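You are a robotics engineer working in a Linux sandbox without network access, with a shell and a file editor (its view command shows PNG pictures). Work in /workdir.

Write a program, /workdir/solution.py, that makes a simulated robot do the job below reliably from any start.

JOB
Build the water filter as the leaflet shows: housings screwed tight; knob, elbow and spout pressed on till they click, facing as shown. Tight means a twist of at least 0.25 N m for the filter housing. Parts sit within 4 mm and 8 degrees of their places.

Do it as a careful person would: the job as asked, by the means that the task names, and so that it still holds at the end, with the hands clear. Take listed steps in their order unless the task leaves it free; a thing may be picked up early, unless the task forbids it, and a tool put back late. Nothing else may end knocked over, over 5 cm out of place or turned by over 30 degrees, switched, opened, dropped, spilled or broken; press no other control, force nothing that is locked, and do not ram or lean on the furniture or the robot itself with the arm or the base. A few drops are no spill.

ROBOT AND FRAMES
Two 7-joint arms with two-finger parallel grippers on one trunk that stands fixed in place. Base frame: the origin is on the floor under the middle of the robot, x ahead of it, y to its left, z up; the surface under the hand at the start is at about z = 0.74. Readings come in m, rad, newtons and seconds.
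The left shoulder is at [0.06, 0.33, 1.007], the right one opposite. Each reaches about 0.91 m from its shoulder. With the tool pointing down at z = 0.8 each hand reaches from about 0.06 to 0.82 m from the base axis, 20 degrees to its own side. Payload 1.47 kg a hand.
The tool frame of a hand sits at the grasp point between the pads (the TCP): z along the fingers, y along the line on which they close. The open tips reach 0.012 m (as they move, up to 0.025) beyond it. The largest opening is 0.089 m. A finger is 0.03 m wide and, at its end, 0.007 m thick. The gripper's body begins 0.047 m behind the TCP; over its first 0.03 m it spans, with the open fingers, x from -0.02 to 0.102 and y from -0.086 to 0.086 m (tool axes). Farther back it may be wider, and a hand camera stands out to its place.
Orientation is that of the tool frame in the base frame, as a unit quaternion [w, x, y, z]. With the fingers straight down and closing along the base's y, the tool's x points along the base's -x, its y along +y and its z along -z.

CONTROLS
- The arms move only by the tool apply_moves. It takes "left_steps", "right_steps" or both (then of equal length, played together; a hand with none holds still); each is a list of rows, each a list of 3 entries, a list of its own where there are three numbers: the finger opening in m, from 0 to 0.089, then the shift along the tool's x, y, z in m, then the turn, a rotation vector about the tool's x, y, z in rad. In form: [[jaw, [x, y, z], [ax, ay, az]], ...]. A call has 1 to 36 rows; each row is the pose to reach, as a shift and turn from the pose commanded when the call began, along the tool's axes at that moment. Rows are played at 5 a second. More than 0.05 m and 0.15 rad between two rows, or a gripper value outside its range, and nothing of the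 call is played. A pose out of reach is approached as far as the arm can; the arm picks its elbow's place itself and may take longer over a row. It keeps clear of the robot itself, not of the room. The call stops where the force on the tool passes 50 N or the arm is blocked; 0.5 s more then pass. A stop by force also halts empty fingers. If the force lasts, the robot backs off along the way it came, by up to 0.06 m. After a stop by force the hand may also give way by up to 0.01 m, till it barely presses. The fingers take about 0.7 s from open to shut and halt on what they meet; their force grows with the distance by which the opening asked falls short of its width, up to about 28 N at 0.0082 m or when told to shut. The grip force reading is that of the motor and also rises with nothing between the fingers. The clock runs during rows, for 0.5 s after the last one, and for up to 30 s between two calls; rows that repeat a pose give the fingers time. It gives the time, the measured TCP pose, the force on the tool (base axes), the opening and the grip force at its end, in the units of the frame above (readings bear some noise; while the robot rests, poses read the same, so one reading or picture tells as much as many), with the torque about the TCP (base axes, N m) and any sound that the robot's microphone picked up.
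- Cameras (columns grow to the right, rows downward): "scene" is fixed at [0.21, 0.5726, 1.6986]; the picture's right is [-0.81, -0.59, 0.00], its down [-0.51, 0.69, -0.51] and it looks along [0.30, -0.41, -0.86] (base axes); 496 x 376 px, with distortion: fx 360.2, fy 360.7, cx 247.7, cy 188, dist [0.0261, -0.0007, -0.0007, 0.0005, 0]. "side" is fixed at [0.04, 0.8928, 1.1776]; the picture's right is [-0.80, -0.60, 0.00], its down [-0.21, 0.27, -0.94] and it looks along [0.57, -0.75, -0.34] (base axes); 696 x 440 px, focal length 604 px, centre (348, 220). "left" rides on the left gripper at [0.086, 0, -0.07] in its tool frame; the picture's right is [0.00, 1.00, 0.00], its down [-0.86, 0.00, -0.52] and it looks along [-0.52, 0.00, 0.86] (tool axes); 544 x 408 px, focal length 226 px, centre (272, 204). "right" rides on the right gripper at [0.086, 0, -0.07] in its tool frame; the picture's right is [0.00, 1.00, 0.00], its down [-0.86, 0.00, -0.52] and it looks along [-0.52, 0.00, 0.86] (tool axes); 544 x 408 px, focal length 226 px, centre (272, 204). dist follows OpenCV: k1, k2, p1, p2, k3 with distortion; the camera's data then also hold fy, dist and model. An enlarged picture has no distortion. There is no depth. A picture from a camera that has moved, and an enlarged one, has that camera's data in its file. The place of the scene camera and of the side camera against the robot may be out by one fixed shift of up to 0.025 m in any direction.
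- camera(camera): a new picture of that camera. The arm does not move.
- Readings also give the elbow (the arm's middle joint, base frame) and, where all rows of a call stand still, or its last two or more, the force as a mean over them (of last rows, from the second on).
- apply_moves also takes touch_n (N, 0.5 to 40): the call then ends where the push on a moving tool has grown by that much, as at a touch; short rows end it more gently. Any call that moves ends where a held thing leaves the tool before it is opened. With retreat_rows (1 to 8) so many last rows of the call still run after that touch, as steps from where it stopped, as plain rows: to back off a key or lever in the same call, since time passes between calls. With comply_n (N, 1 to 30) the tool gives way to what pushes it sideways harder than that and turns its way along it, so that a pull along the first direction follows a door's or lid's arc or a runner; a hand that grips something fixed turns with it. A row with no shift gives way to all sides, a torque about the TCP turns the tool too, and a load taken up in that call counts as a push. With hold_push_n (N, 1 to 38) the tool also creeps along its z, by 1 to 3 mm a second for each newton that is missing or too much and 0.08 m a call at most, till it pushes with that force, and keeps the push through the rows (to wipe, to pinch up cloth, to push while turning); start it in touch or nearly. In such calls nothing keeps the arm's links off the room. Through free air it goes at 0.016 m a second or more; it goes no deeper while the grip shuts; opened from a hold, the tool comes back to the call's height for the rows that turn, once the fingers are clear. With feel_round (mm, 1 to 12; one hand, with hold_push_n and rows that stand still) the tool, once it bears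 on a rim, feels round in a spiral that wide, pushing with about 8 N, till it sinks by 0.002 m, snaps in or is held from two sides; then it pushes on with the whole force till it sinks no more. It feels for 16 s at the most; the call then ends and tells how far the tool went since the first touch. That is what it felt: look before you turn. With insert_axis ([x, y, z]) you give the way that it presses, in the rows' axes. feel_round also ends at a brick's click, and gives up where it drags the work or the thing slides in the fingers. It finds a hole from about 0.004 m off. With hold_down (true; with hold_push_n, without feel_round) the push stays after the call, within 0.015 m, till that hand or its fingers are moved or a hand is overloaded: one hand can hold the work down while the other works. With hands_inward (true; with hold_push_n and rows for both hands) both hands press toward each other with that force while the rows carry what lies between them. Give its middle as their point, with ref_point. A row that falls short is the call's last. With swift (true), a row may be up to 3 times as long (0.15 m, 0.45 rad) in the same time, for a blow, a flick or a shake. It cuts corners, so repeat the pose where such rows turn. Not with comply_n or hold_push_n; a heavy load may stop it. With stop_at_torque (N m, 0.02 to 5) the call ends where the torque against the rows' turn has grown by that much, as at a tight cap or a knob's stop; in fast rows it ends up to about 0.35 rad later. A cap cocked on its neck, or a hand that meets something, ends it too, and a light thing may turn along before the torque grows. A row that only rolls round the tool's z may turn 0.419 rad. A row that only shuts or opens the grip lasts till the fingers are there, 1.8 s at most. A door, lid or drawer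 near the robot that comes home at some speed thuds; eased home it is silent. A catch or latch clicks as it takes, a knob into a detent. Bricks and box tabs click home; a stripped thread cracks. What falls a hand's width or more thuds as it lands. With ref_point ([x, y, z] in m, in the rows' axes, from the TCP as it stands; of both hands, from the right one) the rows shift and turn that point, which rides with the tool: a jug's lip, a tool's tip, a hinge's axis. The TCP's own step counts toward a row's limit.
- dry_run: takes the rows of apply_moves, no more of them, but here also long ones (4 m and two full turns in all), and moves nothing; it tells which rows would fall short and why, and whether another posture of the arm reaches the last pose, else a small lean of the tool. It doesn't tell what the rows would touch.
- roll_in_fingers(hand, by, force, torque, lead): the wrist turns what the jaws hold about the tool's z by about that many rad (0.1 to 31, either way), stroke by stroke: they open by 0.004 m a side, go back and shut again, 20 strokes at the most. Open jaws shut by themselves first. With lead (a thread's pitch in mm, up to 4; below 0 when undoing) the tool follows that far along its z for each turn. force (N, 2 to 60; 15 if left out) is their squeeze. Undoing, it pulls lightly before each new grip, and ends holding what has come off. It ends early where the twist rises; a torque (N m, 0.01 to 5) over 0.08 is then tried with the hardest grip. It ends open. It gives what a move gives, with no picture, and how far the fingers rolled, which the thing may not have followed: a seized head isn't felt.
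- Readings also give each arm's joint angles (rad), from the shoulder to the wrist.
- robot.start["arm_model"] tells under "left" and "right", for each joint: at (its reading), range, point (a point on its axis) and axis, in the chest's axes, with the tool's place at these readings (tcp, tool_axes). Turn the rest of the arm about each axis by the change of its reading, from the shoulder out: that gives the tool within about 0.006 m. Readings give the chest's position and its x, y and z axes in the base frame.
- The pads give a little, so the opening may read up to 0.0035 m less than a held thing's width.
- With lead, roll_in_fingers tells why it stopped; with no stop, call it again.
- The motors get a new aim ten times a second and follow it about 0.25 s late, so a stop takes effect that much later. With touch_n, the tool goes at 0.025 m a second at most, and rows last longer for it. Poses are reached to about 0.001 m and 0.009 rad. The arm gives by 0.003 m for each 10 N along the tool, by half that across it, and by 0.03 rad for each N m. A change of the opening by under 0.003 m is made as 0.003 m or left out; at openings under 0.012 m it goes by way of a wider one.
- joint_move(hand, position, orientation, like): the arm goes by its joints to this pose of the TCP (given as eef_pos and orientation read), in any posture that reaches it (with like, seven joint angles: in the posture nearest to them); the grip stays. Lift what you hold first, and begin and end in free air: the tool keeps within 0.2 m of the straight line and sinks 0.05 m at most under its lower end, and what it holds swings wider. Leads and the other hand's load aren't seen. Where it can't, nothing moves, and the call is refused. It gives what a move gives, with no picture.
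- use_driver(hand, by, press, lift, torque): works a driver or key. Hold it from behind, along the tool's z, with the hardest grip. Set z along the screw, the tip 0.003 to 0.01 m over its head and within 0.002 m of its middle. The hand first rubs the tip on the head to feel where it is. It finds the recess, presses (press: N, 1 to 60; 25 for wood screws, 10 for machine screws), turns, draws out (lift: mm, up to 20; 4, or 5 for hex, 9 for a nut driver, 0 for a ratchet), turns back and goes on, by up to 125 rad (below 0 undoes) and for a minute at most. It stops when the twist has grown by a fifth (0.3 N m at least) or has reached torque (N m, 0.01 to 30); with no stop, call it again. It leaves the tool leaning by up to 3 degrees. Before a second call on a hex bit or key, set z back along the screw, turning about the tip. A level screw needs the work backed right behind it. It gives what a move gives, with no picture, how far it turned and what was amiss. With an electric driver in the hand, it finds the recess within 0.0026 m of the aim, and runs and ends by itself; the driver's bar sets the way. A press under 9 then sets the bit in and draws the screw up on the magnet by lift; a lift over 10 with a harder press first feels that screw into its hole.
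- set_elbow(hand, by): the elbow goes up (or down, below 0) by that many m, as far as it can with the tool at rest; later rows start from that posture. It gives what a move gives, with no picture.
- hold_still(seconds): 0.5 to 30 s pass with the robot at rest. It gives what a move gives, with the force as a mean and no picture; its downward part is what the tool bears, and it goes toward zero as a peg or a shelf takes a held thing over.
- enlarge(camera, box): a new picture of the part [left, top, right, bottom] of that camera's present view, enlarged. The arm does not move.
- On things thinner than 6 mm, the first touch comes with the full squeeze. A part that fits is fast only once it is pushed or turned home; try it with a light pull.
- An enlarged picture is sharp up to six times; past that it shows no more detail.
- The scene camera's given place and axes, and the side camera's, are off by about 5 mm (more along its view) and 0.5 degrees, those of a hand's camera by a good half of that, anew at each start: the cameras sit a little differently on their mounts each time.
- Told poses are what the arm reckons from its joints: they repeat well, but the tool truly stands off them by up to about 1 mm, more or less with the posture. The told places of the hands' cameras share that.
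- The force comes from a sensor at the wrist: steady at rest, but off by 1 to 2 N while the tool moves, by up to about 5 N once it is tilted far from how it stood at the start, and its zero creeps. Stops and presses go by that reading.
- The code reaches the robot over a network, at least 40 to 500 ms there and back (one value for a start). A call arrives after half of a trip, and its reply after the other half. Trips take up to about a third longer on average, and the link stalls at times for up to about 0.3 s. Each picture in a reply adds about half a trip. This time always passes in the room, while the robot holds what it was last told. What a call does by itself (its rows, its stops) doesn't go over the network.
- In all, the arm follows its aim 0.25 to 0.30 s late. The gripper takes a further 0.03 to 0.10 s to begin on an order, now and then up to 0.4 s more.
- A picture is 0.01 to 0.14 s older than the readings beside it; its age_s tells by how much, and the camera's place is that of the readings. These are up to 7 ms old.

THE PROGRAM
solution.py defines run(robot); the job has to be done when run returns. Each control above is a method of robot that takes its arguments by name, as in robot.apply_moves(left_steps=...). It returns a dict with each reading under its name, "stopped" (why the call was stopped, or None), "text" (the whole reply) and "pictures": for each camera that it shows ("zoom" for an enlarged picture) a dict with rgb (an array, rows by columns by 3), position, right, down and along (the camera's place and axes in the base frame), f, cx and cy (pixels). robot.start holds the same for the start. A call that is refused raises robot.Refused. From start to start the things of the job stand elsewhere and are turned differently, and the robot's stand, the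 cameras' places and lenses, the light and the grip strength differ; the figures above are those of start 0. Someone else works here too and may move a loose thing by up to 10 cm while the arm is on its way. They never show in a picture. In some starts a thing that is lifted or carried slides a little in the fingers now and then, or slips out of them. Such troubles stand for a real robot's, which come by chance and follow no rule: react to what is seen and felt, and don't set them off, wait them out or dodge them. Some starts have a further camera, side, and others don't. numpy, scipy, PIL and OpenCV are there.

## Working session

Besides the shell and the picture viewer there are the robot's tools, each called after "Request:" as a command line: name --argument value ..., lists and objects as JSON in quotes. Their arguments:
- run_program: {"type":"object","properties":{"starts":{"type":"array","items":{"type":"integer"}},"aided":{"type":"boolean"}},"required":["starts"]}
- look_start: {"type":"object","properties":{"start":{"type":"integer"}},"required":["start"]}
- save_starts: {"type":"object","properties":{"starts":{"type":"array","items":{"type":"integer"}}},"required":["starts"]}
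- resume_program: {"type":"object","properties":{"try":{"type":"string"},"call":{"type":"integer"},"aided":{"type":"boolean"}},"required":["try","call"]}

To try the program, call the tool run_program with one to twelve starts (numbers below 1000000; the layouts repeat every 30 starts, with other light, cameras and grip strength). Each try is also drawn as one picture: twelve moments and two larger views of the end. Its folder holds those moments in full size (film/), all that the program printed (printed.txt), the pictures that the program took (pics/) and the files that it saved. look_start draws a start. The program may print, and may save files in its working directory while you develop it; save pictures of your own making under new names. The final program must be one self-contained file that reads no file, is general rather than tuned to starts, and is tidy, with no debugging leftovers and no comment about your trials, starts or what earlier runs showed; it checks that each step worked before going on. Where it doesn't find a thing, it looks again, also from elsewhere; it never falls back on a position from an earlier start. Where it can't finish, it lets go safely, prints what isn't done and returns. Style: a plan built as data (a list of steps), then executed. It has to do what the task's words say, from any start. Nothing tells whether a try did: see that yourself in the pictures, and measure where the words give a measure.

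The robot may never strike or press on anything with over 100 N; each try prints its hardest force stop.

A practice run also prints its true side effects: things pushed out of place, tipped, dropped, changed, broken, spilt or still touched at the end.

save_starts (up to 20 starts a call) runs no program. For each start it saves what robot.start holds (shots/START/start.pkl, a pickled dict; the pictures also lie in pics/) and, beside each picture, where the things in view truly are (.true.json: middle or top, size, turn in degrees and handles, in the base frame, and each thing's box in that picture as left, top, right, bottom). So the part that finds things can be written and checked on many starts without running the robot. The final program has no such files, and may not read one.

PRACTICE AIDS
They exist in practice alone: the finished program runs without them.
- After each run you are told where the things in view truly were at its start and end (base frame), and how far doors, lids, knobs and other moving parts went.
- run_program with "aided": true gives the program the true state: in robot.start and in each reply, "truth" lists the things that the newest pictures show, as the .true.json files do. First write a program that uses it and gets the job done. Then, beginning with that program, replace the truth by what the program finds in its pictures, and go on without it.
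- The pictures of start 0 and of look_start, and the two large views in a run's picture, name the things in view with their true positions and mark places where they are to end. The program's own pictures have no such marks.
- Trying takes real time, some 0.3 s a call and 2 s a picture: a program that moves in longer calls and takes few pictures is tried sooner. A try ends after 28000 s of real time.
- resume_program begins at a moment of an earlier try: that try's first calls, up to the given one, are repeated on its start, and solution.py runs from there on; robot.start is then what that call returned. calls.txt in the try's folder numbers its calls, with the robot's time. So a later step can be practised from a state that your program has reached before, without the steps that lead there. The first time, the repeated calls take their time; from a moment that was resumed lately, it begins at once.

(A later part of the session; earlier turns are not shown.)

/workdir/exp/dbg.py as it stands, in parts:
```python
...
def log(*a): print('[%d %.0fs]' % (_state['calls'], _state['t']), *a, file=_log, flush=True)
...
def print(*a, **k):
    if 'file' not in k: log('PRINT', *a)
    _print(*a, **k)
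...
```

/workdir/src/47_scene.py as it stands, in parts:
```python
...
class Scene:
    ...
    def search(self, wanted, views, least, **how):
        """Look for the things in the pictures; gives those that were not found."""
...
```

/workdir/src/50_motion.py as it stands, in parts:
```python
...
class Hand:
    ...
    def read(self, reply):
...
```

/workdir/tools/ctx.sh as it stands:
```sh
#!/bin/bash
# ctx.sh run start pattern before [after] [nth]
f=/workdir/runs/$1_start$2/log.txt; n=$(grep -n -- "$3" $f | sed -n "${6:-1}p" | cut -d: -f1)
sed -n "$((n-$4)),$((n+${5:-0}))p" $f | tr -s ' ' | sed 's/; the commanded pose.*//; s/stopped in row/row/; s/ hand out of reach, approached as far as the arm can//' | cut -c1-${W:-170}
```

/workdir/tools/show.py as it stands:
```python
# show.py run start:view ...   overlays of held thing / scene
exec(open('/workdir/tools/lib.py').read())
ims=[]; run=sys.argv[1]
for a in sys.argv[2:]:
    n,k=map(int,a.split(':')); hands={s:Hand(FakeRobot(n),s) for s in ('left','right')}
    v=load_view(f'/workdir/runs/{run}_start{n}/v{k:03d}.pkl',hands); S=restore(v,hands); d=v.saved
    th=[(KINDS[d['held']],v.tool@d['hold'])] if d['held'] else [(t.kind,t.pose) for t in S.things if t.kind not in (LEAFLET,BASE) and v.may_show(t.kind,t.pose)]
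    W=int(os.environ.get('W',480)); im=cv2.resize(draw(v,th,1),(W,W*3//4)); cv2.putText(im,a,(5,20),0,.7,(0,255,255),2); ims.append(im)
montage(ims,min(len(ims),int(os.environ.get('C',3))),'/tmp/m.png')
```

```bash
cd /workdir; W=170 tools/ctx.sh 022 60 "does not go in" 50 3
```

```text
[502 1261s] TAKE [0.832 0.448 0.75 ] drip cup l c4.2 g0.0 w55 p30 [yaw-165 lean29>yaw179 lean29] to [ 0.529 -0.081 0.772]
[503 1266s] . l [0.3333 0.5165 1.0397] w88.9 F [0.7 0.3 0.3] J3 -0.0 J7 -1.8 E1.29 
[504 1270s] . l [0.8035 0.4409 0.8364] w68.9 F [0.5 0. 0.2] J3 0.0 J7 0.2 E1.17 
[505 1272s] . l [0.8038 0.4398 0.8362] w68.9 F [0.7 0.1 0. ] J3 0.0 J7 0.2 E1.17 
[506 1272s] locate v80 drip cup sup 0.67 col 0.83 moved [-0.9 0.4 0. ] [0. 0. 0.] TRUTH-est [-0.5 0.8 0. ] tilt 0 yaw 58.0
[507 1273s] . l [0.8026 0.4404 0.8354] w68.9 F [0.2 0.4 0.1] J3 0.0 J7 0.2 E1.17 
[508 1277s] . l [0.8198 0.4447 0.77 ] w68.9 F [0.6 0.2 0.4] J3 -0.0 J7 0.2 E1.12 
[509 1278s] . l [0.8205 0.4452 0.7661] w68.9 F [0.3 0.3 0.4] J3 -0.0 J7 0.2 E1.12 
[510 1280s] . l [0.821 0.446 0.7651] w68.9 F [0.4 0.2 0.3] J3 -0.0 J7 0.2 E1.12 
[511 1281s] . l [0.8216 0.445 0.7649] w68.9 F [0.5 0.1 0.3] J3 -0.0 J7 0.3 E1.12 
[512 1283s] . l [0.8219 0.4447 0.7668] w54.3 F [0. 0. 2.7] J3 -0.0 J7 0.3 E1.12 
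[513 1285s] . l [0.8211 0.4447 0.8006] w54.3 F [0.4 0.2 0. ] J3 -0.0 J7 0.3 E1.14 
[514 1291s] . l [ 0.5187 -0.081 0.8303] w54.3 F [ 0.8 0.2 -0.1] J3 -0.0 J7 1.5 E1.24 
[515 1292s] . l [ 0.5188 -0.0808 0.8304] w54.3 F [ 0.8 0.2 -0.1] J3 -0.0 J7 1.5 E1.24 
[516 1292s] locate v81 drip cup HELD sup 0.62 col 0.78 moved [ 0.6 0. 11.2] [ 0. -2.2 0. ] TRUTH-est [-1.4 0.2 -0.5] tilt 0 yaw 44.0
[516 1292s] held v81 drip cup True moved [0.4 0. 0. ] [-0.2 -1.3 -0.1] TRUTH-est [-1.2 0.2 0.5] tilt 0 yaw 44.0
[517 1294s] . l [ 0.5176 -0.0807 0.8299] w54.3 F [ 0.7 0. -0.3] J3 -0.1 J7 1.5 E1.24 
[518 1296s] . l [ 0.5181 -0.0807 0.8282] w54.3 F [0.8 0.1 0.5] J3 -0.0 J7 1.5 E1.24 
[519 1298s] . l [ 0.5179 -0.0808 0.8083] w54.3 F [0.7 0.1 0.3] J3 -0.0 J7 1.6 E1.23 
[520 1300s] . l [ 0.5178 -0.0805 0.8045] w54.3 F [0.1 0.4 0.7] J3 -0.0 J7 1.6 E1.23 row 5 (left hand): TOUCH
[521 1302s] . l [ 0.5178 -0.0805 0.8043] w54.3 F [-0.2 0.8 1.2] J3 -0.0 J7 1.6 E1.23 row 6 (left hand): TOUCH
[522 1313s] . l [ 0.5066 -0.084 0.8044] w54.3 F [ 0.1 -0.2 1.2] J3 -0.0 J7 1.6 E1.23 the left tool went since the first touch: [-0.0111, -0.0035, 0.0004]
[522 1313s] LOWERED drip cup False [-11.4 -3.3 6.1]
[523 1315s] . l [ 0.5074 -0.0843 0.8348] w54.3 F [ 0.5 0.3 -0.2] J3 -0.0 J7 1.5 E1.25 
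[524 1316s] . l [ 0.519 -0.0813 0.8288] w54.3 F [0.2 0. 0.4] J3 -0.0 J7 1.5 E1.24 
[525 1317s] . l [ 0.5187 -0.081 0.8285] w54.3 F [0.3 0.4 0.2] J3 -0.0 J7 1.5 E1.24 
[526 1317s] locate v82 drip cup HELD sup 0.71 col 0.81 moved [ 0.3 0. 11.1] [ 0. -1.1 0. ] TRUTH-est [-0.8 0.4 -1.2] tilt 1 yaw 43.0
[526 1317s] held v82 drip cup True moved [-0. 0. 0.] [-0.4 -2.2 -0.2] TRUTH-est [-0.5 0.5 -0.1] tilt 1 yaw 43.0
[527 1319s] . l [ 0.5213 -0.0817 0.8284] w54.3 F [ 0.2 0.3 -0.1] J3 -0.1 J7 1.6 E1.24 
[528 1320s] . l [ 0.5208 -0.0808 0.8275] w54.3 F [0.2 0.4 0.2] J3 -0.1 J7 1.6 E1.24 
[529 1323s] . l [ 0.5213 -0.0803 0.808 ] w54.3 F [0.2 0.1 0.1] J3 -0.1 J7 1.7 E1.23 
[530 1324s] . l [ 0.5209 -0.0807 0.8051] w54.3 F [ 0.3 -0.5 0.7] J3 -0.1 J7 1.7 E1.23 row 4 (left hand): TOUCH
[531 1326s] . l [ 0.5206 -0.0819 0.804 ] w54.3 F [-0.2 -0.4 1.1] J3 -0.1 J7 1.7 E1.23 row 7 (left hand): TOUCH
[532 1335s] . l [ 0.5176 -0.0899 0.8039] w54.3 F [ 0. -1.4 7. ] J3 -0.1 J7 1.7 E1.23 the left tool went since the first touch: [-0.0032, -0.0083, -0.0004]
[532 1335s] LOWERED drip cup False [-3.3 -9. 6. ]
[533 1337s] . l [ 0.5171 -0.086 0.8283] w54.3 F [ 0.7 0.3 -0.3] J3 -0.1 J7 1.6 E1.24 
[533 1337s] SHORT [ 0.5 -3.9 5.6] [ 0.87 0.5 -0.06 1.92 -0.93 0.51 1.62]
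[534 1338s] . l [ 0.5175 -0.0807 0.8277] w54.3 F [0.4 0.3 0.1] J3 -0.1 J7 1.6 E1.24 
[535 1339s] . l [ 0.5176 -0.081 0.828 ] w54.3 F [0.5 0.3 0.2] J3 -0.1 J7 1.6 E1.24 
[536 1339s] locate v83 drip cup HELD sup 0.69 col 0.79 moved [ 0.1 0. 10.8] [ 0. -0.3 0. ] TRUTH-est [-1.1 0.1 -0.7] tilt 0 yaw 44.0
[536 1339s] held v83 drip cup True moved [-0.3 -0.1 0. ] [-0.2 -2.9 -0.1] TRUTH-est [-0.8 0. 0.3] tilt 0 yaw 44.0
[537 1341s] . l [ 0.5136 -0.0815 0.8277] w54.3 F [0.5 0.1 0. ] J3 -0.1 J7 1.7 E1.24 
[538 1342s] . l [ 0.5133 -0.0802 0.8274] w54.3 F [ 0.5 -0.1 -0.1] J3 -0.1 J7 1.7 E1.24 
[539 1345s] . l [ 0.5132 -0.0805 0.8075] w54.3 F [0.6 0.4 0. ] J3 -0.1 J7 1.8 E1.24 
[540 1346s] . l [ 0.5131 -0.0804 0.8047] w54.3 F [0.4 0.1 0.6] J3 -0.1 J7 1.8 E1.23 row 4 (left hand): TOUCH
[541 1348s] . l [ 0.5133 -0.0811 0.8043] w54.3 F [0.4 0.2 1.1] J3 -0.1 J7 1.8 E1.23 row 6 (left hand): TOUCH
[542 1366s] . l [ 0.5035 -0.0786 0.8031] w54.3 F [ 1.9 -1.6 7.1] J3 -0.1 J7 1.8 E1.24 the left tool went since the first touch: [-0.0107, 0.0031, -0.0011]
[542 1366s] LOWERED drip cup False [-9.8 2.2 5.6]
[543 1368s] . l [ 0.5014 -0.0769 0.8276] w54.3 F [ 0.1 -0.3 0.1] J3 -0.1 J7 1.7 E1.25 
[543 1368s] SHORT [ 2.1 -1.7 5.5] [ 0.91 0.44 -0.11 2.02 -1.09 0.42 1.71]
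[543 1368s] PRINT cup into its seat: the drip cup does not go in
[544 1369s] . l [ 0.5023 -0.0776 0.9 ] w54.3 F [ 0.3 -0.1 -0.1] J3 -0.0 J7 1.5 E1.27 
[545 1374s] . l [0.8209 0.4431 0.7908] w54.1 F [ 0.1 0.2 -0.5] J3 -0.1 J7 0.4 E1.14 
[546 1378s] . l [0.8213 0.443 0.7673] w54.1 F [ 0.7 -0.2 0.1] J3 -0.1 J7 0.4 E1.12 row 14 (left hand): TOUCH
```

```bash
cd /workdir; cat src/60_planning.py src/20_hand_model.py
```

```text
# ---------------------------------------------------------------- choosing grips and paths

NEAR = 0.016
YAWS = np.arange(0, 360, 15)
SPINS = np.array([turn(Z, yaw * DEG) for yaw in YAWS])
Grip = namedtuple("Grip", "hold pitch width opening loose yaws cost")
Move = namedtuple("Move", "cost hand thing grip hold target")
Target = namedtuple("Target", "pose any_yaw mate short depth upright_tool", defaults=(None, 0.0, 0.0, False))


@lru_cache(None)
def hand_points(millimetres):
    """Points over the hand at a jaw opening, and the room that each should be given."""
    fingers = [carry(s.pose, s.surface(4 * MM if k % 4 < 2 else 7 * MM))
               for k, s in enumerate(finger_solids(millimetres * MM))]
    points = np.vstack(fingers + [carry(s.pose, s.surface(11 * MM)) for s in HAND_BODY])
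    return points, np.interp(points[:, 2], (-0.15, -0.05, 0), (12 * MM, 4 * MM, 0))


class Room:
    """The scene as obstacles."""

    def __init__(self, scene, but=()):
        self.obstacles = [(thing, thing.cloud.min(0) - NEAR - 0.01, thing.cloud.max(0) + NEAR + 0.01,
                           [(inverse(T @ s.pose), s) for T, s in thing.placed_solids()])
                          for thing in scene.things if thing not in but]

    def gaps(self, points, margins):
        """The least distance from the points to the table (under None) and to each thing near them."""
        gaps, low, high = {None: (points[:, 2] - margins).min() - TABLE}, points.min(0), points.max(0)
        for thing, first, last, solids in self.obstacles:
            if (first < high).all() and (last > low).all():
                near = ((points > first) & (points < last)).all(1)
                if near.any():
                    gaps[thing] = min((s.depth(carry(back, points[near])) - margins[near]).min() for back, s in solids)
        return gaps

    def hand_gaps(self, T, opening, load=None):
        points, margins = hand_points(round(opening / MM))
        if load is not None:
            points, margins = np.vstack([points, load]), np.concatenate([margins, np.zeros(len(load))])
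        return self.gaps(carry(T, points), margins)

    def crowding(self, T, opening, meant=()):
        """A cost for bringing the hand down to T; infinite if it would touch something.

        The first of the things meant is the one that is lifted straight up from there.
        """
        gaps = {}
        for P, lifted in ([(drawn_back(T, height), ()) for height in (0, 0.012, 0.03, 0.055)]
                          + [(raised(T, height), meant[:1]) for height in (0.02, 0.045) if T[2, 2] > -0.99]):
            for thing, gap in self.hand_gaps(P, opening).items():
                if thing not in lifted:
                    gaps[thing] = min(gap, gaps.get(thing, 1))
                    if gap < 0.5 * MM and (thing is None or thing.kind.sure):
                        return np.inf
        return sum(2 * ramp(gap, 3 * MM, 0) ** 2 if thing is None or thing in meant or thing.kind is RACK
                   else 4 * ramp(gap, 6 * MM, 0) ** 2 if thing.kind in (BASE, STAND)
                   else 5 * ramp(gap, NEAR, 0) ** 3 for thing, gap in gaps.items())

    def path(self, hand, goal, opening):
        """Poses that take the hand and what it holds to the goal, as low as is clear."""
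        load = carry(hand.hold, hand.held.kind.cloud) if hand.held else None
        ends = [self.hand_gaps(T, opening, load) for T in (hand.aim, goal)]
        routes = [[goal]]
        for rise, back in product((0, 0.03, 0.06, 0.1, 0.15, 0.2, 0.26), (0, 0.07)):
            top = max(hand.aim[2, 3], goal[2, 3]) + rise
            routes.append([pose(-back * unit((T[:3, 3] - hand.shoulder) * (1, 1, 0))) @ raised(T, top - T[2, 3])
                           for T in (hand.aim, goal)] + [goal])
        best = (-np.inf, None)
        for route in routes:
            poses, here = [], hand.aim
            for corner in route:
                if distance(here, corner) > MM or corner is goal:
                    poses, here = poses + hand.between(here, corner, 0.04), corner
            worst = 0.0 if hand.stretch(np.array(poses)).max() < max(0.99, hand.stretch(goal) + 0.005) else -0.004
            for A, B in zip([hand.aim] + poses, poses):
                for T in hand.between(A, B, 0.021, 0.1):
                    gaps = self.hand_gaps(T, opening, load)
                    worst = min([worst] + [gap - min(NEAR, *(end.get(thing, 1) - MM for end in ends))
                                           for thing, gap in gaps.items()])
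                if worst < best[0]:
                    break
            if worst > best[0]:
                best = (worst, poses)
            if worst >= 0:
                break
        return best[1]


def grips(width, span, wanted, pitches, tips, aside=0, yaws=YAWS, slack=14, loosen=9, spin=0, corner=None):
    """Ways to grip across a part's upright axis, in mm and degrees.

    The pads are to cover a wanted length of the span of heights. tips lists the heights at which
    the axis may pass the fingers' ends; a pitch of 90 grips the side, and one of 180 the foot.
    """
    result, axis = [], np.arange(span[0] + 0.5, span[1])[:, None] * Z * MM
    reach = tip_reach(width * MM)
    for pitch, tip in product(pitches, tips):
        slant = min(abs(pitch), 180 - abs(pitch))
        corners = (0,) if slant in (0, 90) else (0, 7, 13) if slant <= 30 else (0, -4, -8)
        for off, deep in product(corners if corner is None else [corner], (3, 6, 11) if slant == 90 else (0,)):
            height, side = (tip, np.sign(pitch)) if abs(pitch) <= 90 else (sum(span) - tip, -np.sign(pitch))
            hold = (turn(Z, spin * DEG) @ shift(0, aside * MM, height * MM) @ DOWNWARD @ turn(Y, pitch * DEG)
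                    @ shift(side * off * MM, 0, deep * MM - reach))
            x, _, z = carry(inverse(hold), axis).T
            covered = np.sum((np.abs(x) < PAD_HALF) & (z < reach) & (z > reach - 36 * MM))
            if covered >= 0.45 * wanted:
                cost = 6 * max(1 - covered / wanted, 0) + 0.04 * abs(off) + (3 / deep if deep else 0)
                result += [Grip(hold, pitch, width * MM, min((width + room) * MM, WIDEST), (width + loosen) * MM,
                                yaws, cost + extra) for room, extra in ((slack, 0), (7, 1.5))]
    return result


def end_grips(length, depths):
    """Ways to grip a lying part by its two ends, with the fingertips at these depths past its axis, in mm."""
    return [Grip(frame((0, 0, length / 2 * MM), X, way * Y) @ shift(off * MM, 0, deep * MM - tip_reach(length * MM)),
                 90, length * MM, (length + 12) * MM, (length + 9) * MM, YAWS, 3 + 3 / deep + 0.1 * abs(off))
            for way, off, deep in product((-1, 1), (-9, 0, 9), depths)]


SLIGHT, STEEP = (0, -10, 10, -20, 20, -30, 30), (-40, 40, -50, 50, -60, 60)
SIDEWAYS, FROM_FOOT = (-90, 90), (-120, 120, -130, 130, -140, 140, -150, 150)
GRIPS = {RING: [grip for side in (-1, 1) for width, pitches, tips, corner in (
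                    (10.5, [0], (-1.2, 0.7), 0), (7.8, (-10, 10), [-1], 5), (6.2, (-20, 20), [-1.2], 9.5))
                for grip in grips(width, (0, 4), 4, pitches, tips, side * (28 - width / 2),
                                  slack=19.5 - width, loosen=15 - width, corner=corner)],
         PLUG: grips(30, (8, 18), 8, SLIGHT + STEEP + FROM_FOOT, (9.5, 11, 12.5))
         + grips(30, (8, 18), 8, FROM_FOOT, (11,), corner=14),
         HOUSING: grips(52, (13, 98), 28, SLIGHT + STEEP + FROM_FOOT, (66, 52))
         + grips(52, (13, 98), 28, SIDEWAYS, (45, 65)),
         KNOB: grips(28, (0, 19), 13, SLIGHT + STEEP + FROM_FOOT, (3, 6, 9)) + grips(28, (0, 19), 13, SIDEWAYS, (9,))
         + end_grips(19, (7,)),
         CUP: grips(55, (0, 20), 11, SLIGHT, (7, 10, 13)),
         GRATE: grips(55, (5, 15), 8, SLIGHT, (6.5, 8, 10)),
         ELBOW: grips(19, (16, 40), 20, SLIGHT + STEEP[:2], (19, 22), yaws=(90, 270))
         + [grip for side, spin, (pitches, tips) in product((-1, 1), (-9.6, 0, 9.6),
                                                            ((SLIGHT + STEEP, (22, 25)), (SIDEWAYS, (28,))))
            for grip in grips(39.5, (27, 37), 9, pitches, tips, side * 10.3, (90 - side * 90,), spin=spin)]
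         + [grip for spin in (-9.6, 0, 9.6)
            for grip in grips(19, (16, 25), 8, SIDEWAYS, (9,), yaws=(0, 180), spin=spin, slack=12)]
         + end_grips(42, (3, 6)),
         SPOUT: grips(9.4, (30, 97), 17, STEEP[2:], (45,), yaws=(90, 270), slack=16)
         + [grip._replace(cost=grip.cost + 3) for grip in grips(9.4, (30, 97), 17, SLIGHT[-2:] + STEEP, (45, 65), slack=16)],
         **dict.fromkeys(CARTRIDGES.values(), grips(35, (0, 74), 28, SLIGHT + STEEP + FROM_FOOT, (44, 30))
                         + grips(35, (0, 74), 28, SIDEWAYS, (37,)) + end_grips(74, (4, 9)))}


def best_move(hand, thing, target, scene):
    """The cheapest grip with which a hand can take a thing to a target, or None."""
    choice = [grip for grip in GRIPS[thing.kind] if grip.pitch == 0 or not target.upright_tool]
    holds = SPINS @ np.array([grip.hold for grip in choice])[:, None]
    tools = np.stack([thing.pose @ holds, target.pose @ holds])
    rooms = (Room(scene), Room(scene, [thing]))
    lean, slant = np.arccos(np.clip(-tools[..., 2, 2], -1, 1)), np.abs(tools[..., 2, 1])
    costs = hand.strain(tools) + (lean / (30 * DEG)) ** 2 + (slant / 0.25) ** 2
    costs[(lean > 72 * DEG) | (slant > 0.52)] = np.inf
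    costs[0] += [np.where(np.isin(YAWS, grip.yaws), grip.cost, np.inf) for grip in choice]
    unchecked = np.full(costs.shape, 0.4)
    while True:
        at_start, at_goal = costs + unchecked
        total = at_start + (at_goal.min(1, keepdims=True) if target.any_yaw else at_goal)
        g, a = np.unravel_index(total.argmin(), total.shape)
        b = at_goal[g].argmin() if target.any_yaw else a
        if not np.isfinite(total[g, a]):
            return None
        if not unchecked[0, g, a] and not unchecked[1, g, b]:
            return Move(total[g, a] + 2 * distance(thing.pose, target.pose), hand, thing, choice[g], holds[g, a],
                        target._replace(pose=target.pose @ SPINS[b] @ SPINS[a].T))
        end, k, opening = (0, a, choice[g].opening) if unchecked[0, g, a] else (1, b, choice[g].loose)
        costs[end, g, k] += rooms[end].crowding(tools[end, g, k], opening, (thing, target.mate))
        unchecked[end, g, k] = 0


def free_spots(scene, thing, count):
    """Clear places on the table, well apart, if possible where both hands reach."""
    spots = np.array(list(product(np.arange(0.31, 0.66, 0.015), np.arange(-0.45, 0.46, 0.015))))
    taken = np.vstack([other.cloud[:, :2] for other in scene.things if other is not thing])
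    room = KDTree(taken).query(spots)[0] - thing.kind.reach
    merit = np.minimum(room, 0.05) - 0.12 * np.abs(spots[:, 1]) - 0.1 * np.abs(spots[:, 0] - 0.42)
    merit[room < 0.01] -= 1
    for _ in range(count):
        spot = spots[merit.argmax()]
        merit[np.linalg.norm(spots - spot, axis=1) < 0.09] -= 2
        yield shift(*spot, TABLE)


def find_route(hands, thing, target, scene):
    """The cheapest list of moves that brings a thing to the target, or [] if there is none.

    On the way the thing may be laid down anew, and stood up: on the table, or loosely in its seat.
    """
    def leg(start, goal):
        actual, thing.pose = thing.pose, start
        moves = [best_move(hand, thing, goal, scene) for hand in hands]
        thing.pose = actual
        return min(filter(None, moves), key=lambda move: move.cost, default=None)

    def direct(start):
        return list(filter(None, [leg(start, target)]))

    def by_way_of(stops, onward, start):
        firsts = sorted(filter(None, (leg(start, stop) for stop in stops)), key=lambda move: move.cost)
        best = []
        for first in firsts:
            if route_cost([first]) + 4 < route_cost(best):
                rest = onward(first.target.pose)
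                best = min(best, rest and [first] + rest, key=route_cost)
        return best

    def standing_up(start):
        best = direct(start)
        return best if route_cost(best) < 11 else min(best, by_way_of(standing, direct, start), key=route_cost)

    spots, kind = list(free_spots(scene, thing, 4)), thing.kind
    standing = [Target(spot, True) for spot in spots] if kind.round else [target._replace(any_yaw=True)]
    lying = [Target(spot @ turn(Z, yaw * DEG - heading(rest[:3, 2])) @ rest, kind.round)
             for spot in spots[:3] for rest in kind.rests if abs(rest[2, 2]) < 0.3 for yaw in (130, 180, 230)]
    best = standing_up(thing.pose)
    return best if route_cost(best) < 24 else min(best, by_way_of(lying, standing_up, thing.pose), key=route_cost)


def route_cost(moves):
    return sum(move.cost + 4 for move in moves) if moves else np.inf
# ---------------------------------------------------------------- the hand's own shape

WIDEST = 0.089
PAD_HALF = 0.015
CAMERA_MOUNT = pose((0.086, 0, -0.07), np.array([[0, -0.8551, -0.5185], [1, 0, 0], [0, -0.5185, 0.8551]]))
WRIST_BACK, WRIST_ASIDE, UPPER_ARM, FOREARM = 0.247, 0.076, 0.2976, 0.351


def tip_reach(opening):
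    """How far the fingertips stand beyond the TCP; they swing on links of 55 mm."""
    return np.sqrt(0.055 ** 2 - (opening / 2 - 0.009) ** 2) - 0.0305


def finger_solids(opening):
    half, tip = opening / 2 / MM, tip_reach(opening) / MM
    return [block for side in (-1, 1) for block in (
        Block((-15, 15), (side * half, side * (half + 7)), (tip - 38, tip)),
        Block((-12, 12), (side * half, side * (half + 18)), (tip - 40, tip - 7)),
        Block((-17, 17), (side * max(half - 12, 0), side * (half + 20)), (-50, tip - 37)),
        Block((-9, 9), (side * half, side * (half + 43)), (-85, tip - 52)))]


HAND_BODY = [Block((-22, 22), (-51, 51), (-80, -47)),
             Block((-36, 36), (-52, 52), (-170, -80)),
             Block((-52, -25), (-18, 18), (-120, -76)),
             Block((70, 108), (-20, 20), (-92, -54)),
             Block((30, 90), (-8, 8), (-130, -80)),
             Tube(48, -300, -150)]
```

```bash
cd /workdir; cat src/50_motion.py
```

```text
# ---------------------------------------------------------------- moving

DOWNWARD = np.diag([-1.0, 1.0, -1.0, 1.0])
ROLL_LIMIT = 148 * DEG
ELBOW_UP = [-0.6, -0.5, 0.0, 2.3, 0.0, 1.35, -1.85]


def tool_pose(position, yaw):
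    """Fingers straight down; at yaw 0 the camera is on the robot's side of them."""
    return pose(position) @ turn(Z, yaw) @ DOWNWARD


def drawn_back(T, height):
    """The tool at a height over T, come half from above and half along its fingers."""
    way = Z - T[:3, 2]
    return pose(way * height / way[2]) @ T


def dot(a, b):
    return (a * b).sum(-1, keepdims=True)


class Hand:
    """One arm with its gripper and camera.

    pose is where the tool is, and aim where it was last sent: rows count from the aim.
    """

    def __init__(self, robot, side):
        self.robot, self.side = robot, side
        self.sign = 1 if side == "left" else -1
        self.model = robot.start["arm_model"][side]
        self.chest = pose(robot.start["chest position"], np.transpose(robot.start["chest axes"]))
        self.shoulder, self.home = carry(self.chest, self.model["point"][0]), self.tool_at(ELBOW_UP)
        self.offset, self.lens_error, self.wood = np.eye(4), np.eye(4), None
        self.held, self.hold, self.grip = None, None, None
        self.shunned, self.clicked, self.slipped = [], False, False
        self.read(robot.start)
        self.aim, self.jaw, self.free_force = self.pose, min(self.opening, WIDEST), self.force

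    def read(self, reply):
        if self.side + "_eef_pos" in reply:
            axes = Rotation.from_quat(np.roll(reply[self.side + "_orientation"], -1)).as_matrix()
            self.pose = self.offset @ pose(reply[self.side + "_eef_pos"], axes)
            self.opening = reply[self.side + "_grip_width"]
            self.force = np.array(reply[self.side + "_wrist_force"])
            self.joints, self.elbow = reply[self.side + "_joint angles"], reply[self.side + "_elbow"]
        if "held thing left the tool" in str(reply["stopped"]):
            self.slipped = True
        self.clicked = (self.clicked or "heard: snap" in reply["text"]) and "heard: pop" not in reply["text"]
        if self.held:
            self.held.pose = self.pose @ self.hold
        return reply

    def correct_by(self, offset):
        """Shift this arm's reckoning, so that both arms agree on where things are."""
        self.pose, self.aim, self.offset = offset @ self.pose, offset @ self.aim, offset @ self.offset

    def posture(self, T):
        """The wrist's middle as seen from the shoulder, its way outward, and the last joint's roll."""
        x, z = T[..., :3, 0], T[..., :3, 2]
        flange = T[..., :3, 3] - WRIST_BACK * z - self.shoulder
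        outward = unit(flange - z * dot(flange, z))
        roll = np.arctan2(dot(np.cross(outward, x), z), dot(outward, x))[..., 0]
        return flange - WRIST_ASIDE * outward, outward, roll

    def with_roll(self, position, z, roll):
        outward = self.posture(frame(position, z, (0.3, 0.5, 0.8)))[1]
        return frame(position, z, outward) @ turn(Z, roll)

    def stretch(self, T):
        return np.linalg.norm(self.posture(T)[0], axis=-1) / (UPPER_ARM + FOREARM)

    def strain(self, T):
        """How awkward poses are for the arm; infinite where they are out of reach."""
        wrist, _, roll = self.posture(T)
        stretch, near = self.stretch(T), np.hypot(wrist[..., 0], wrist[..., 1])
        across = np.linalg.norm(wrist + 2 * self.shoulder[1] * Y, axis=-1)
        cost = (3 * ramp(stretch, 0.9, 0.975) ** 2 + 8 * ramp(stretch, 0.42, 0.26) ** 2 + 2 * ramp(near, 0.22, 0.13)
                + 4 * ramp(across, 0.45, 0.27) ** 2 + ramp(abs(roll), 2.0, ROLL_LIMIT))
        for failed in self.shunned:
            alike = np.abs(T - failed)
            cost = cost + 6 * ((alike[..., :3].max((-1, -2)) < 0.4) & (alike[..., :2, 3].max(-1) < 0.04))
        beyond = (stretch > 0.975) | (near < 0.13) | (across < 0.27) | (wrist[..., 0] < 0.06) | (abs(roll) > ROLL_LIMIT)
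        return np.where(beyond, np.inf, cost)

    def twisted(self, limit):
        """Whether the elbow or the wrist has drifted from its usual way by more than the limit (rad)."""
        return abs(self.joints[2]) > limit or abs(self.joints[4]) > 2 * limit or self.joints[5] < 0.2

    def between(self, A, B, step=0.048, swing=0.145):
        """Poses from A to B, B included, that never roll the wrist through its stop."""
        first, last = self.posture(A)[2], self.posture(B)[2]
        if A is self.aim:
            first = wrapped(first + self.sign * self.joints[6]) - self.sign * self.joints[6]
        axis, lean = unit(np.cross(A[:3, 2], B[:3, 2])), angle_between(A[:3, 2], B[:3, 2])
        count = max(1, int(np.ceil(distance(A, B) / step)))
        while True:
            poses = [self.with_roll(A[:3, 3] + s * (B[:3, 3] - A[:3, 3]),
                                    carry(turn(axis, s * lean), A[:3, 2]), first + s * (last - first))
                     for s in np.arange(1, count + 1) / count]
            worst = max(np.linalg.norm(rotation_vector(P, Q)) for P, Q in zip([A] + poses, poses))
            if worst <= swing or count > 80:
                return poses
            count = max(count + 1, int(count * min(worst / swing, 2)))

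    def steps(self, poses):
        rows = [[self.jaw, (inverse(self.aim) @ T)[:3, 3].tolist(), rotation_vector(self.aim, T).tolist()] for T in poses]
        return {self.side + "_steps": rows}

    def first_miss(self, stops):
        """Try a way without moving; gives the number of the first stop that the arm would not get to, or None."""
        legs = [self.between(A, B, 0.15, 0.7) for A, B in zip([self.aim] + stops, stops)]
        try:
            short = re.search(r"fall short: row (\d+)", self.robot.dry_run(**self.steps(sum(legs, [])[:36]))["text"])
        except self.robot.Refused:
            return None
        return short and int(np.searchsorted(np.cumsum([len(leg) for leg in legs]), int(short[1])))

    def play(self, poses, **options):
        """Go through the poses, in as many calls as they need; gives why it stopped, or None."""
        while poses:
            count = 1
            while count < min(len(poses), 36) and np.linalg.norm(rotation_vector(self.aim, poses[count])) < 2.9:
                count += 1
            reply = self.read(self.robot.apply_moves(**self.steps(poses[:count]), **options))
            astray = (reply["stopped"] or "out of reach" in reply["text"] or "hold_push_n" in options
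                      or (distance(self.pose, poses[count - 1]) > 6 * MM and np.linalg.norm(self.force) < 6))
            self.aim = self.pose if astray else poses[count - 1]
            if reply["stopped"]:
                return reply["stopped"]
            poses = poses[count:]
            if astray and poses:
                poses = self.between(self.aim, poses[0]) + poses[1:]
        return None

    def go(self, T, step=0.048, rest=0, **options):
        return self.play(self.between(self.aim, T, step) + [T] * rest, **options)

    def go_exactly(self, T, **options):
        """Go to a pose, let the arm settle and correct what is left over."""
        for _ in range(3):
            if self.go(T, 0.02, rest=3, **options):
                raise Trouble(f"the {self.side} hand met something")
            if distance(self.pose, T) < 0.6 * MM and np.linalg.norm(rotation_vector(self.pose, T)) < 0.008:
                return
            self.aim = self.pose
        if distance(self.pose, T) > 2.5 * MM:
            self.shunned.append(T)
            raise Trouble(f"the {self.side} hand cannot reach its place")

    def push(self):
        """The force on the tool, beyond what it bore in free air."""
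        return self.force - self.free_force

    def give_way(self, down=0.0):
        """Yield a little to the sideways force, while going down (m)."""
        return self.go(pose(self.push() * (0.2 * MM, 0.2 * MM, 0) - down * Z) @ self.aim)

    def set_jaw(self, opening):
        self.jaw = float(np.clip(opening, 0, WIDEST))
        self.play([self.aim])

    def lift_elbow(self):
        self.read(self.robot.set_elbow(hand=self.side, by=0.3))
        self.aim = self.pose

    def tool_at(self, joints):
        """Where these joint angles put the tool."""
        T = self.chest
        for angle, at, point, axis in zip(joints, self.model["at"], self.model["point"], self.model["axis"]):
            T = T @ pose(point) @ turn(unit(np.array(axis)), angle - at) @ pose(-np.array(point))
        return T @ frame(self.model["tcp"], self.model["tool_axes"][2], self.model["tool_axes"][0])

    def untwist(self):
        """Go home by the joints, with the elbow back over the arm; if that is refused, go by stages."""
        for stages in (1, 3, 7):
            with suppress(self.robot.Refused):
                for joints in np.linspace(self.joints, ELBOW_UP, stages + 1)[1:]:
                    T = self.tool_at(joints)
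                    orientation = np.roll(Rotation.from_matrix(T[:3, :3]).as_quat(), 1)
                    self.read(self.robot.joint_move(hand=self.side, position=np.maximum(T[:3, 3], (-1, -1, 1)).tolist(),
                                                    orientation=orientation.tolist(), like=joints.tolist()))
                break
        self.aim = self.pose

    def roll(self, angle, torque, lead):
        """Turn what stands between the fingers; gives how far they rolled and whether it went tight."""
        reply = self.read(self.robot.roll_in_fingers(hand=self.side, by=angle, force=25, torque=torque, lead=lead))
        self.aim, self.jaw = self.pose, min(self.opening, WIDEST)
        return abs(reply["fingers rolled"]), "torque asked for" in str(reply["stopped"])

    def picture(self, box):
        reply = self.read(self.robot.enlarge(camera=self.side, box=[int(round(b)) for b in box]))
        return View(self, reply["pictures"]["zoom"])

    def wide_view(self):
        return self.picture((78, 0, 466, 291))

    def view_of(self, points, margin):
        """An enlarged picture that holds the points and a margin (m) round them."""
        local = carry(inverse(self.pose @ CAMERA_MOUNT), np.atleast_2d(points))
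        scale = 226.4 / np.maximum(local[:, 2:], 0.03)
        pixels = local[:, :2] * scale + (272, 204)
        low, high = (pixels - margin * scale).min(0), (pixels + margin * scale).max(0)
        half = np.array([4, 3]) * np.clip(np.ceil(max((high - low) / (8, 6))), 12, 68)
        middle = np.rint(np.clip((low + high) / 2, half, (544, 408) - half))
        return self.picture(np.concatenate([middle - half, middle + half]))

    def viewpoint(self, point, height, turned, aside=(0, 0, 0)):
        """A pose that has the point in the picture, from as nearly overhead as the arm can."""
        outward = unit((point - self.shoulder) * (1, 1, 0))
        upright = tool_pose((0, 0, 0), heading(outward) + turned * self.sign)
        sight = carry(upright, (-np.sin(22 * DEG), 0, np.cos(22 * DEG)))
        for back in np.arange(0, 0.3, 0.02):
            way = back * outward - height * Z - aside
            T = (pose(point - way) @ turn(unit(np.cross(sight, way)), angle_between(sight, way))
                 @ upright @ pose(-CAMERA_MOUNT[:3, 3]))
            if self.stretch(T) < 0.95:
                break
        return T
```

```bash
cd /workdir; cat > /tmp/hs.py <<'E'
import re,glob,numpy as np
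P=lambda l:np.array([float(x) for x in re.search(r'\. [lr] \[([^\]]*)\]',l).group(1).split()])
rows=[]
for f in sorted(glob.glob('/workdir/runs/02[12]_start*/log.txt')):
    L=open(f).read().split('\n'); seat=None
    for i,l in enumerate(L):
        if 'TAKE' in l and 'housing' in l: seat=np.array([float(x) for x in re.search(r'to \[([^\]]*)\]',l).group(1).split()]); 
        if 'LOWERED filter housing True' in l:
            j=i+1
            while j<len(L) and 'rolled' not in L[j] and 'TAKE' not in L[j]: j+=1
            if j>=len(L) or 'rolled' not in L[j]: continue
            k=j
            while 'rolled' in L[k+1]: k+=1
            low,pre,post=P(L[i-1]),P(L[j-1]),P(L[k])
            tot=sum(float(re.search(r'rolled: ([-\d.]+)',L[m]).group(1)) for m in range(j,k+1))
            rows.append([*((low-seat)*1000),*((pre-post)[:2]*1000),*((seat-post)[:2]*1000),(post-pre)[2]*1000,tot])
R=np.array(rows); np.set_printoptions(precision=1,suppress=True,linewidth=200)
print(len(R)); print('cols: low-seat xyz, pre-post xy, seat-post xy, dz, rolled'); print('mean',R.mean(0)); print('sd',R.std(0)); print('min',R.min(0)); print('max',R.max(0))
print(np.sort(R[:,2])); print(np.sort(R[:,-1]))
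E
python3 /tmp/hs.py; python3 tools/show.py 022 37:94 37:95 37:96 37:98
```

```text
69
cols: low-seat xyz, pre-post xy, seat-post xy, dz, rolled
mean [-0.1  0.1 86.6  0.1 -0.1  0.2 -0.4 -6.9 18.6]
sd [0.8 0.8 3.2 0.9 0.8 0.8 0.7 2.  1.7]
min [-1.9 -1.5 85.1 -4.1 -1.7 -1.8 -2.3 -9.1  4.4]
max [  1.8   2.9 111.8   1.9   2.    2.2   1.6   6.5  19.8]
[ 85.1  85.2  85.2  85.2  85.3  85.3  85.3  85.5  85.5  85.5  85.6  85.6  85.6  85.6  85.7  85.8  85.8  85.8  85.8  85.8  85.9  85.9  85.9  85.9  85.9  85.9  85.9  86.   86.   86.   86.   86.   86.
  86.   86.   86.   86.1  86.2  86.2  86.2  86.3  86.3  86.3  86.3  86.4  86.4  86.4  86.4  86.4  86.4  86.4  86.4  86.4  86.5  86.5  86.5  86.5  86.6  86.7  86.7  86.7  87.   87.1  87.3  87.6  89.1
  89.6  89.6 111.8]
[ 4.4 18.2 18.4 18.5 18.5 18.5 18.5 18.5 18.6 18.6 18.6 18.6 18.6 18.6 18.6 18.7 18.7 18.7 18.7 18.7 18.7 18.7 18.7 18.7 18.8 18.8 18.8 18.8 18.8 18.8 18.8 18.9 18.9 18.9 18.9 18.9 18.9 18.9 18.9
 18.9 18.9 18.9 18.9 18.9 18.9 18.9 18.9 18.9 18.9 18.9 18.9 18.9 18.9 18.9 18.9 19.  19.  19.  19.  19.  19.  19.  19.1 19.1 19.1 19.1 19.1 19.2 19.8]
```

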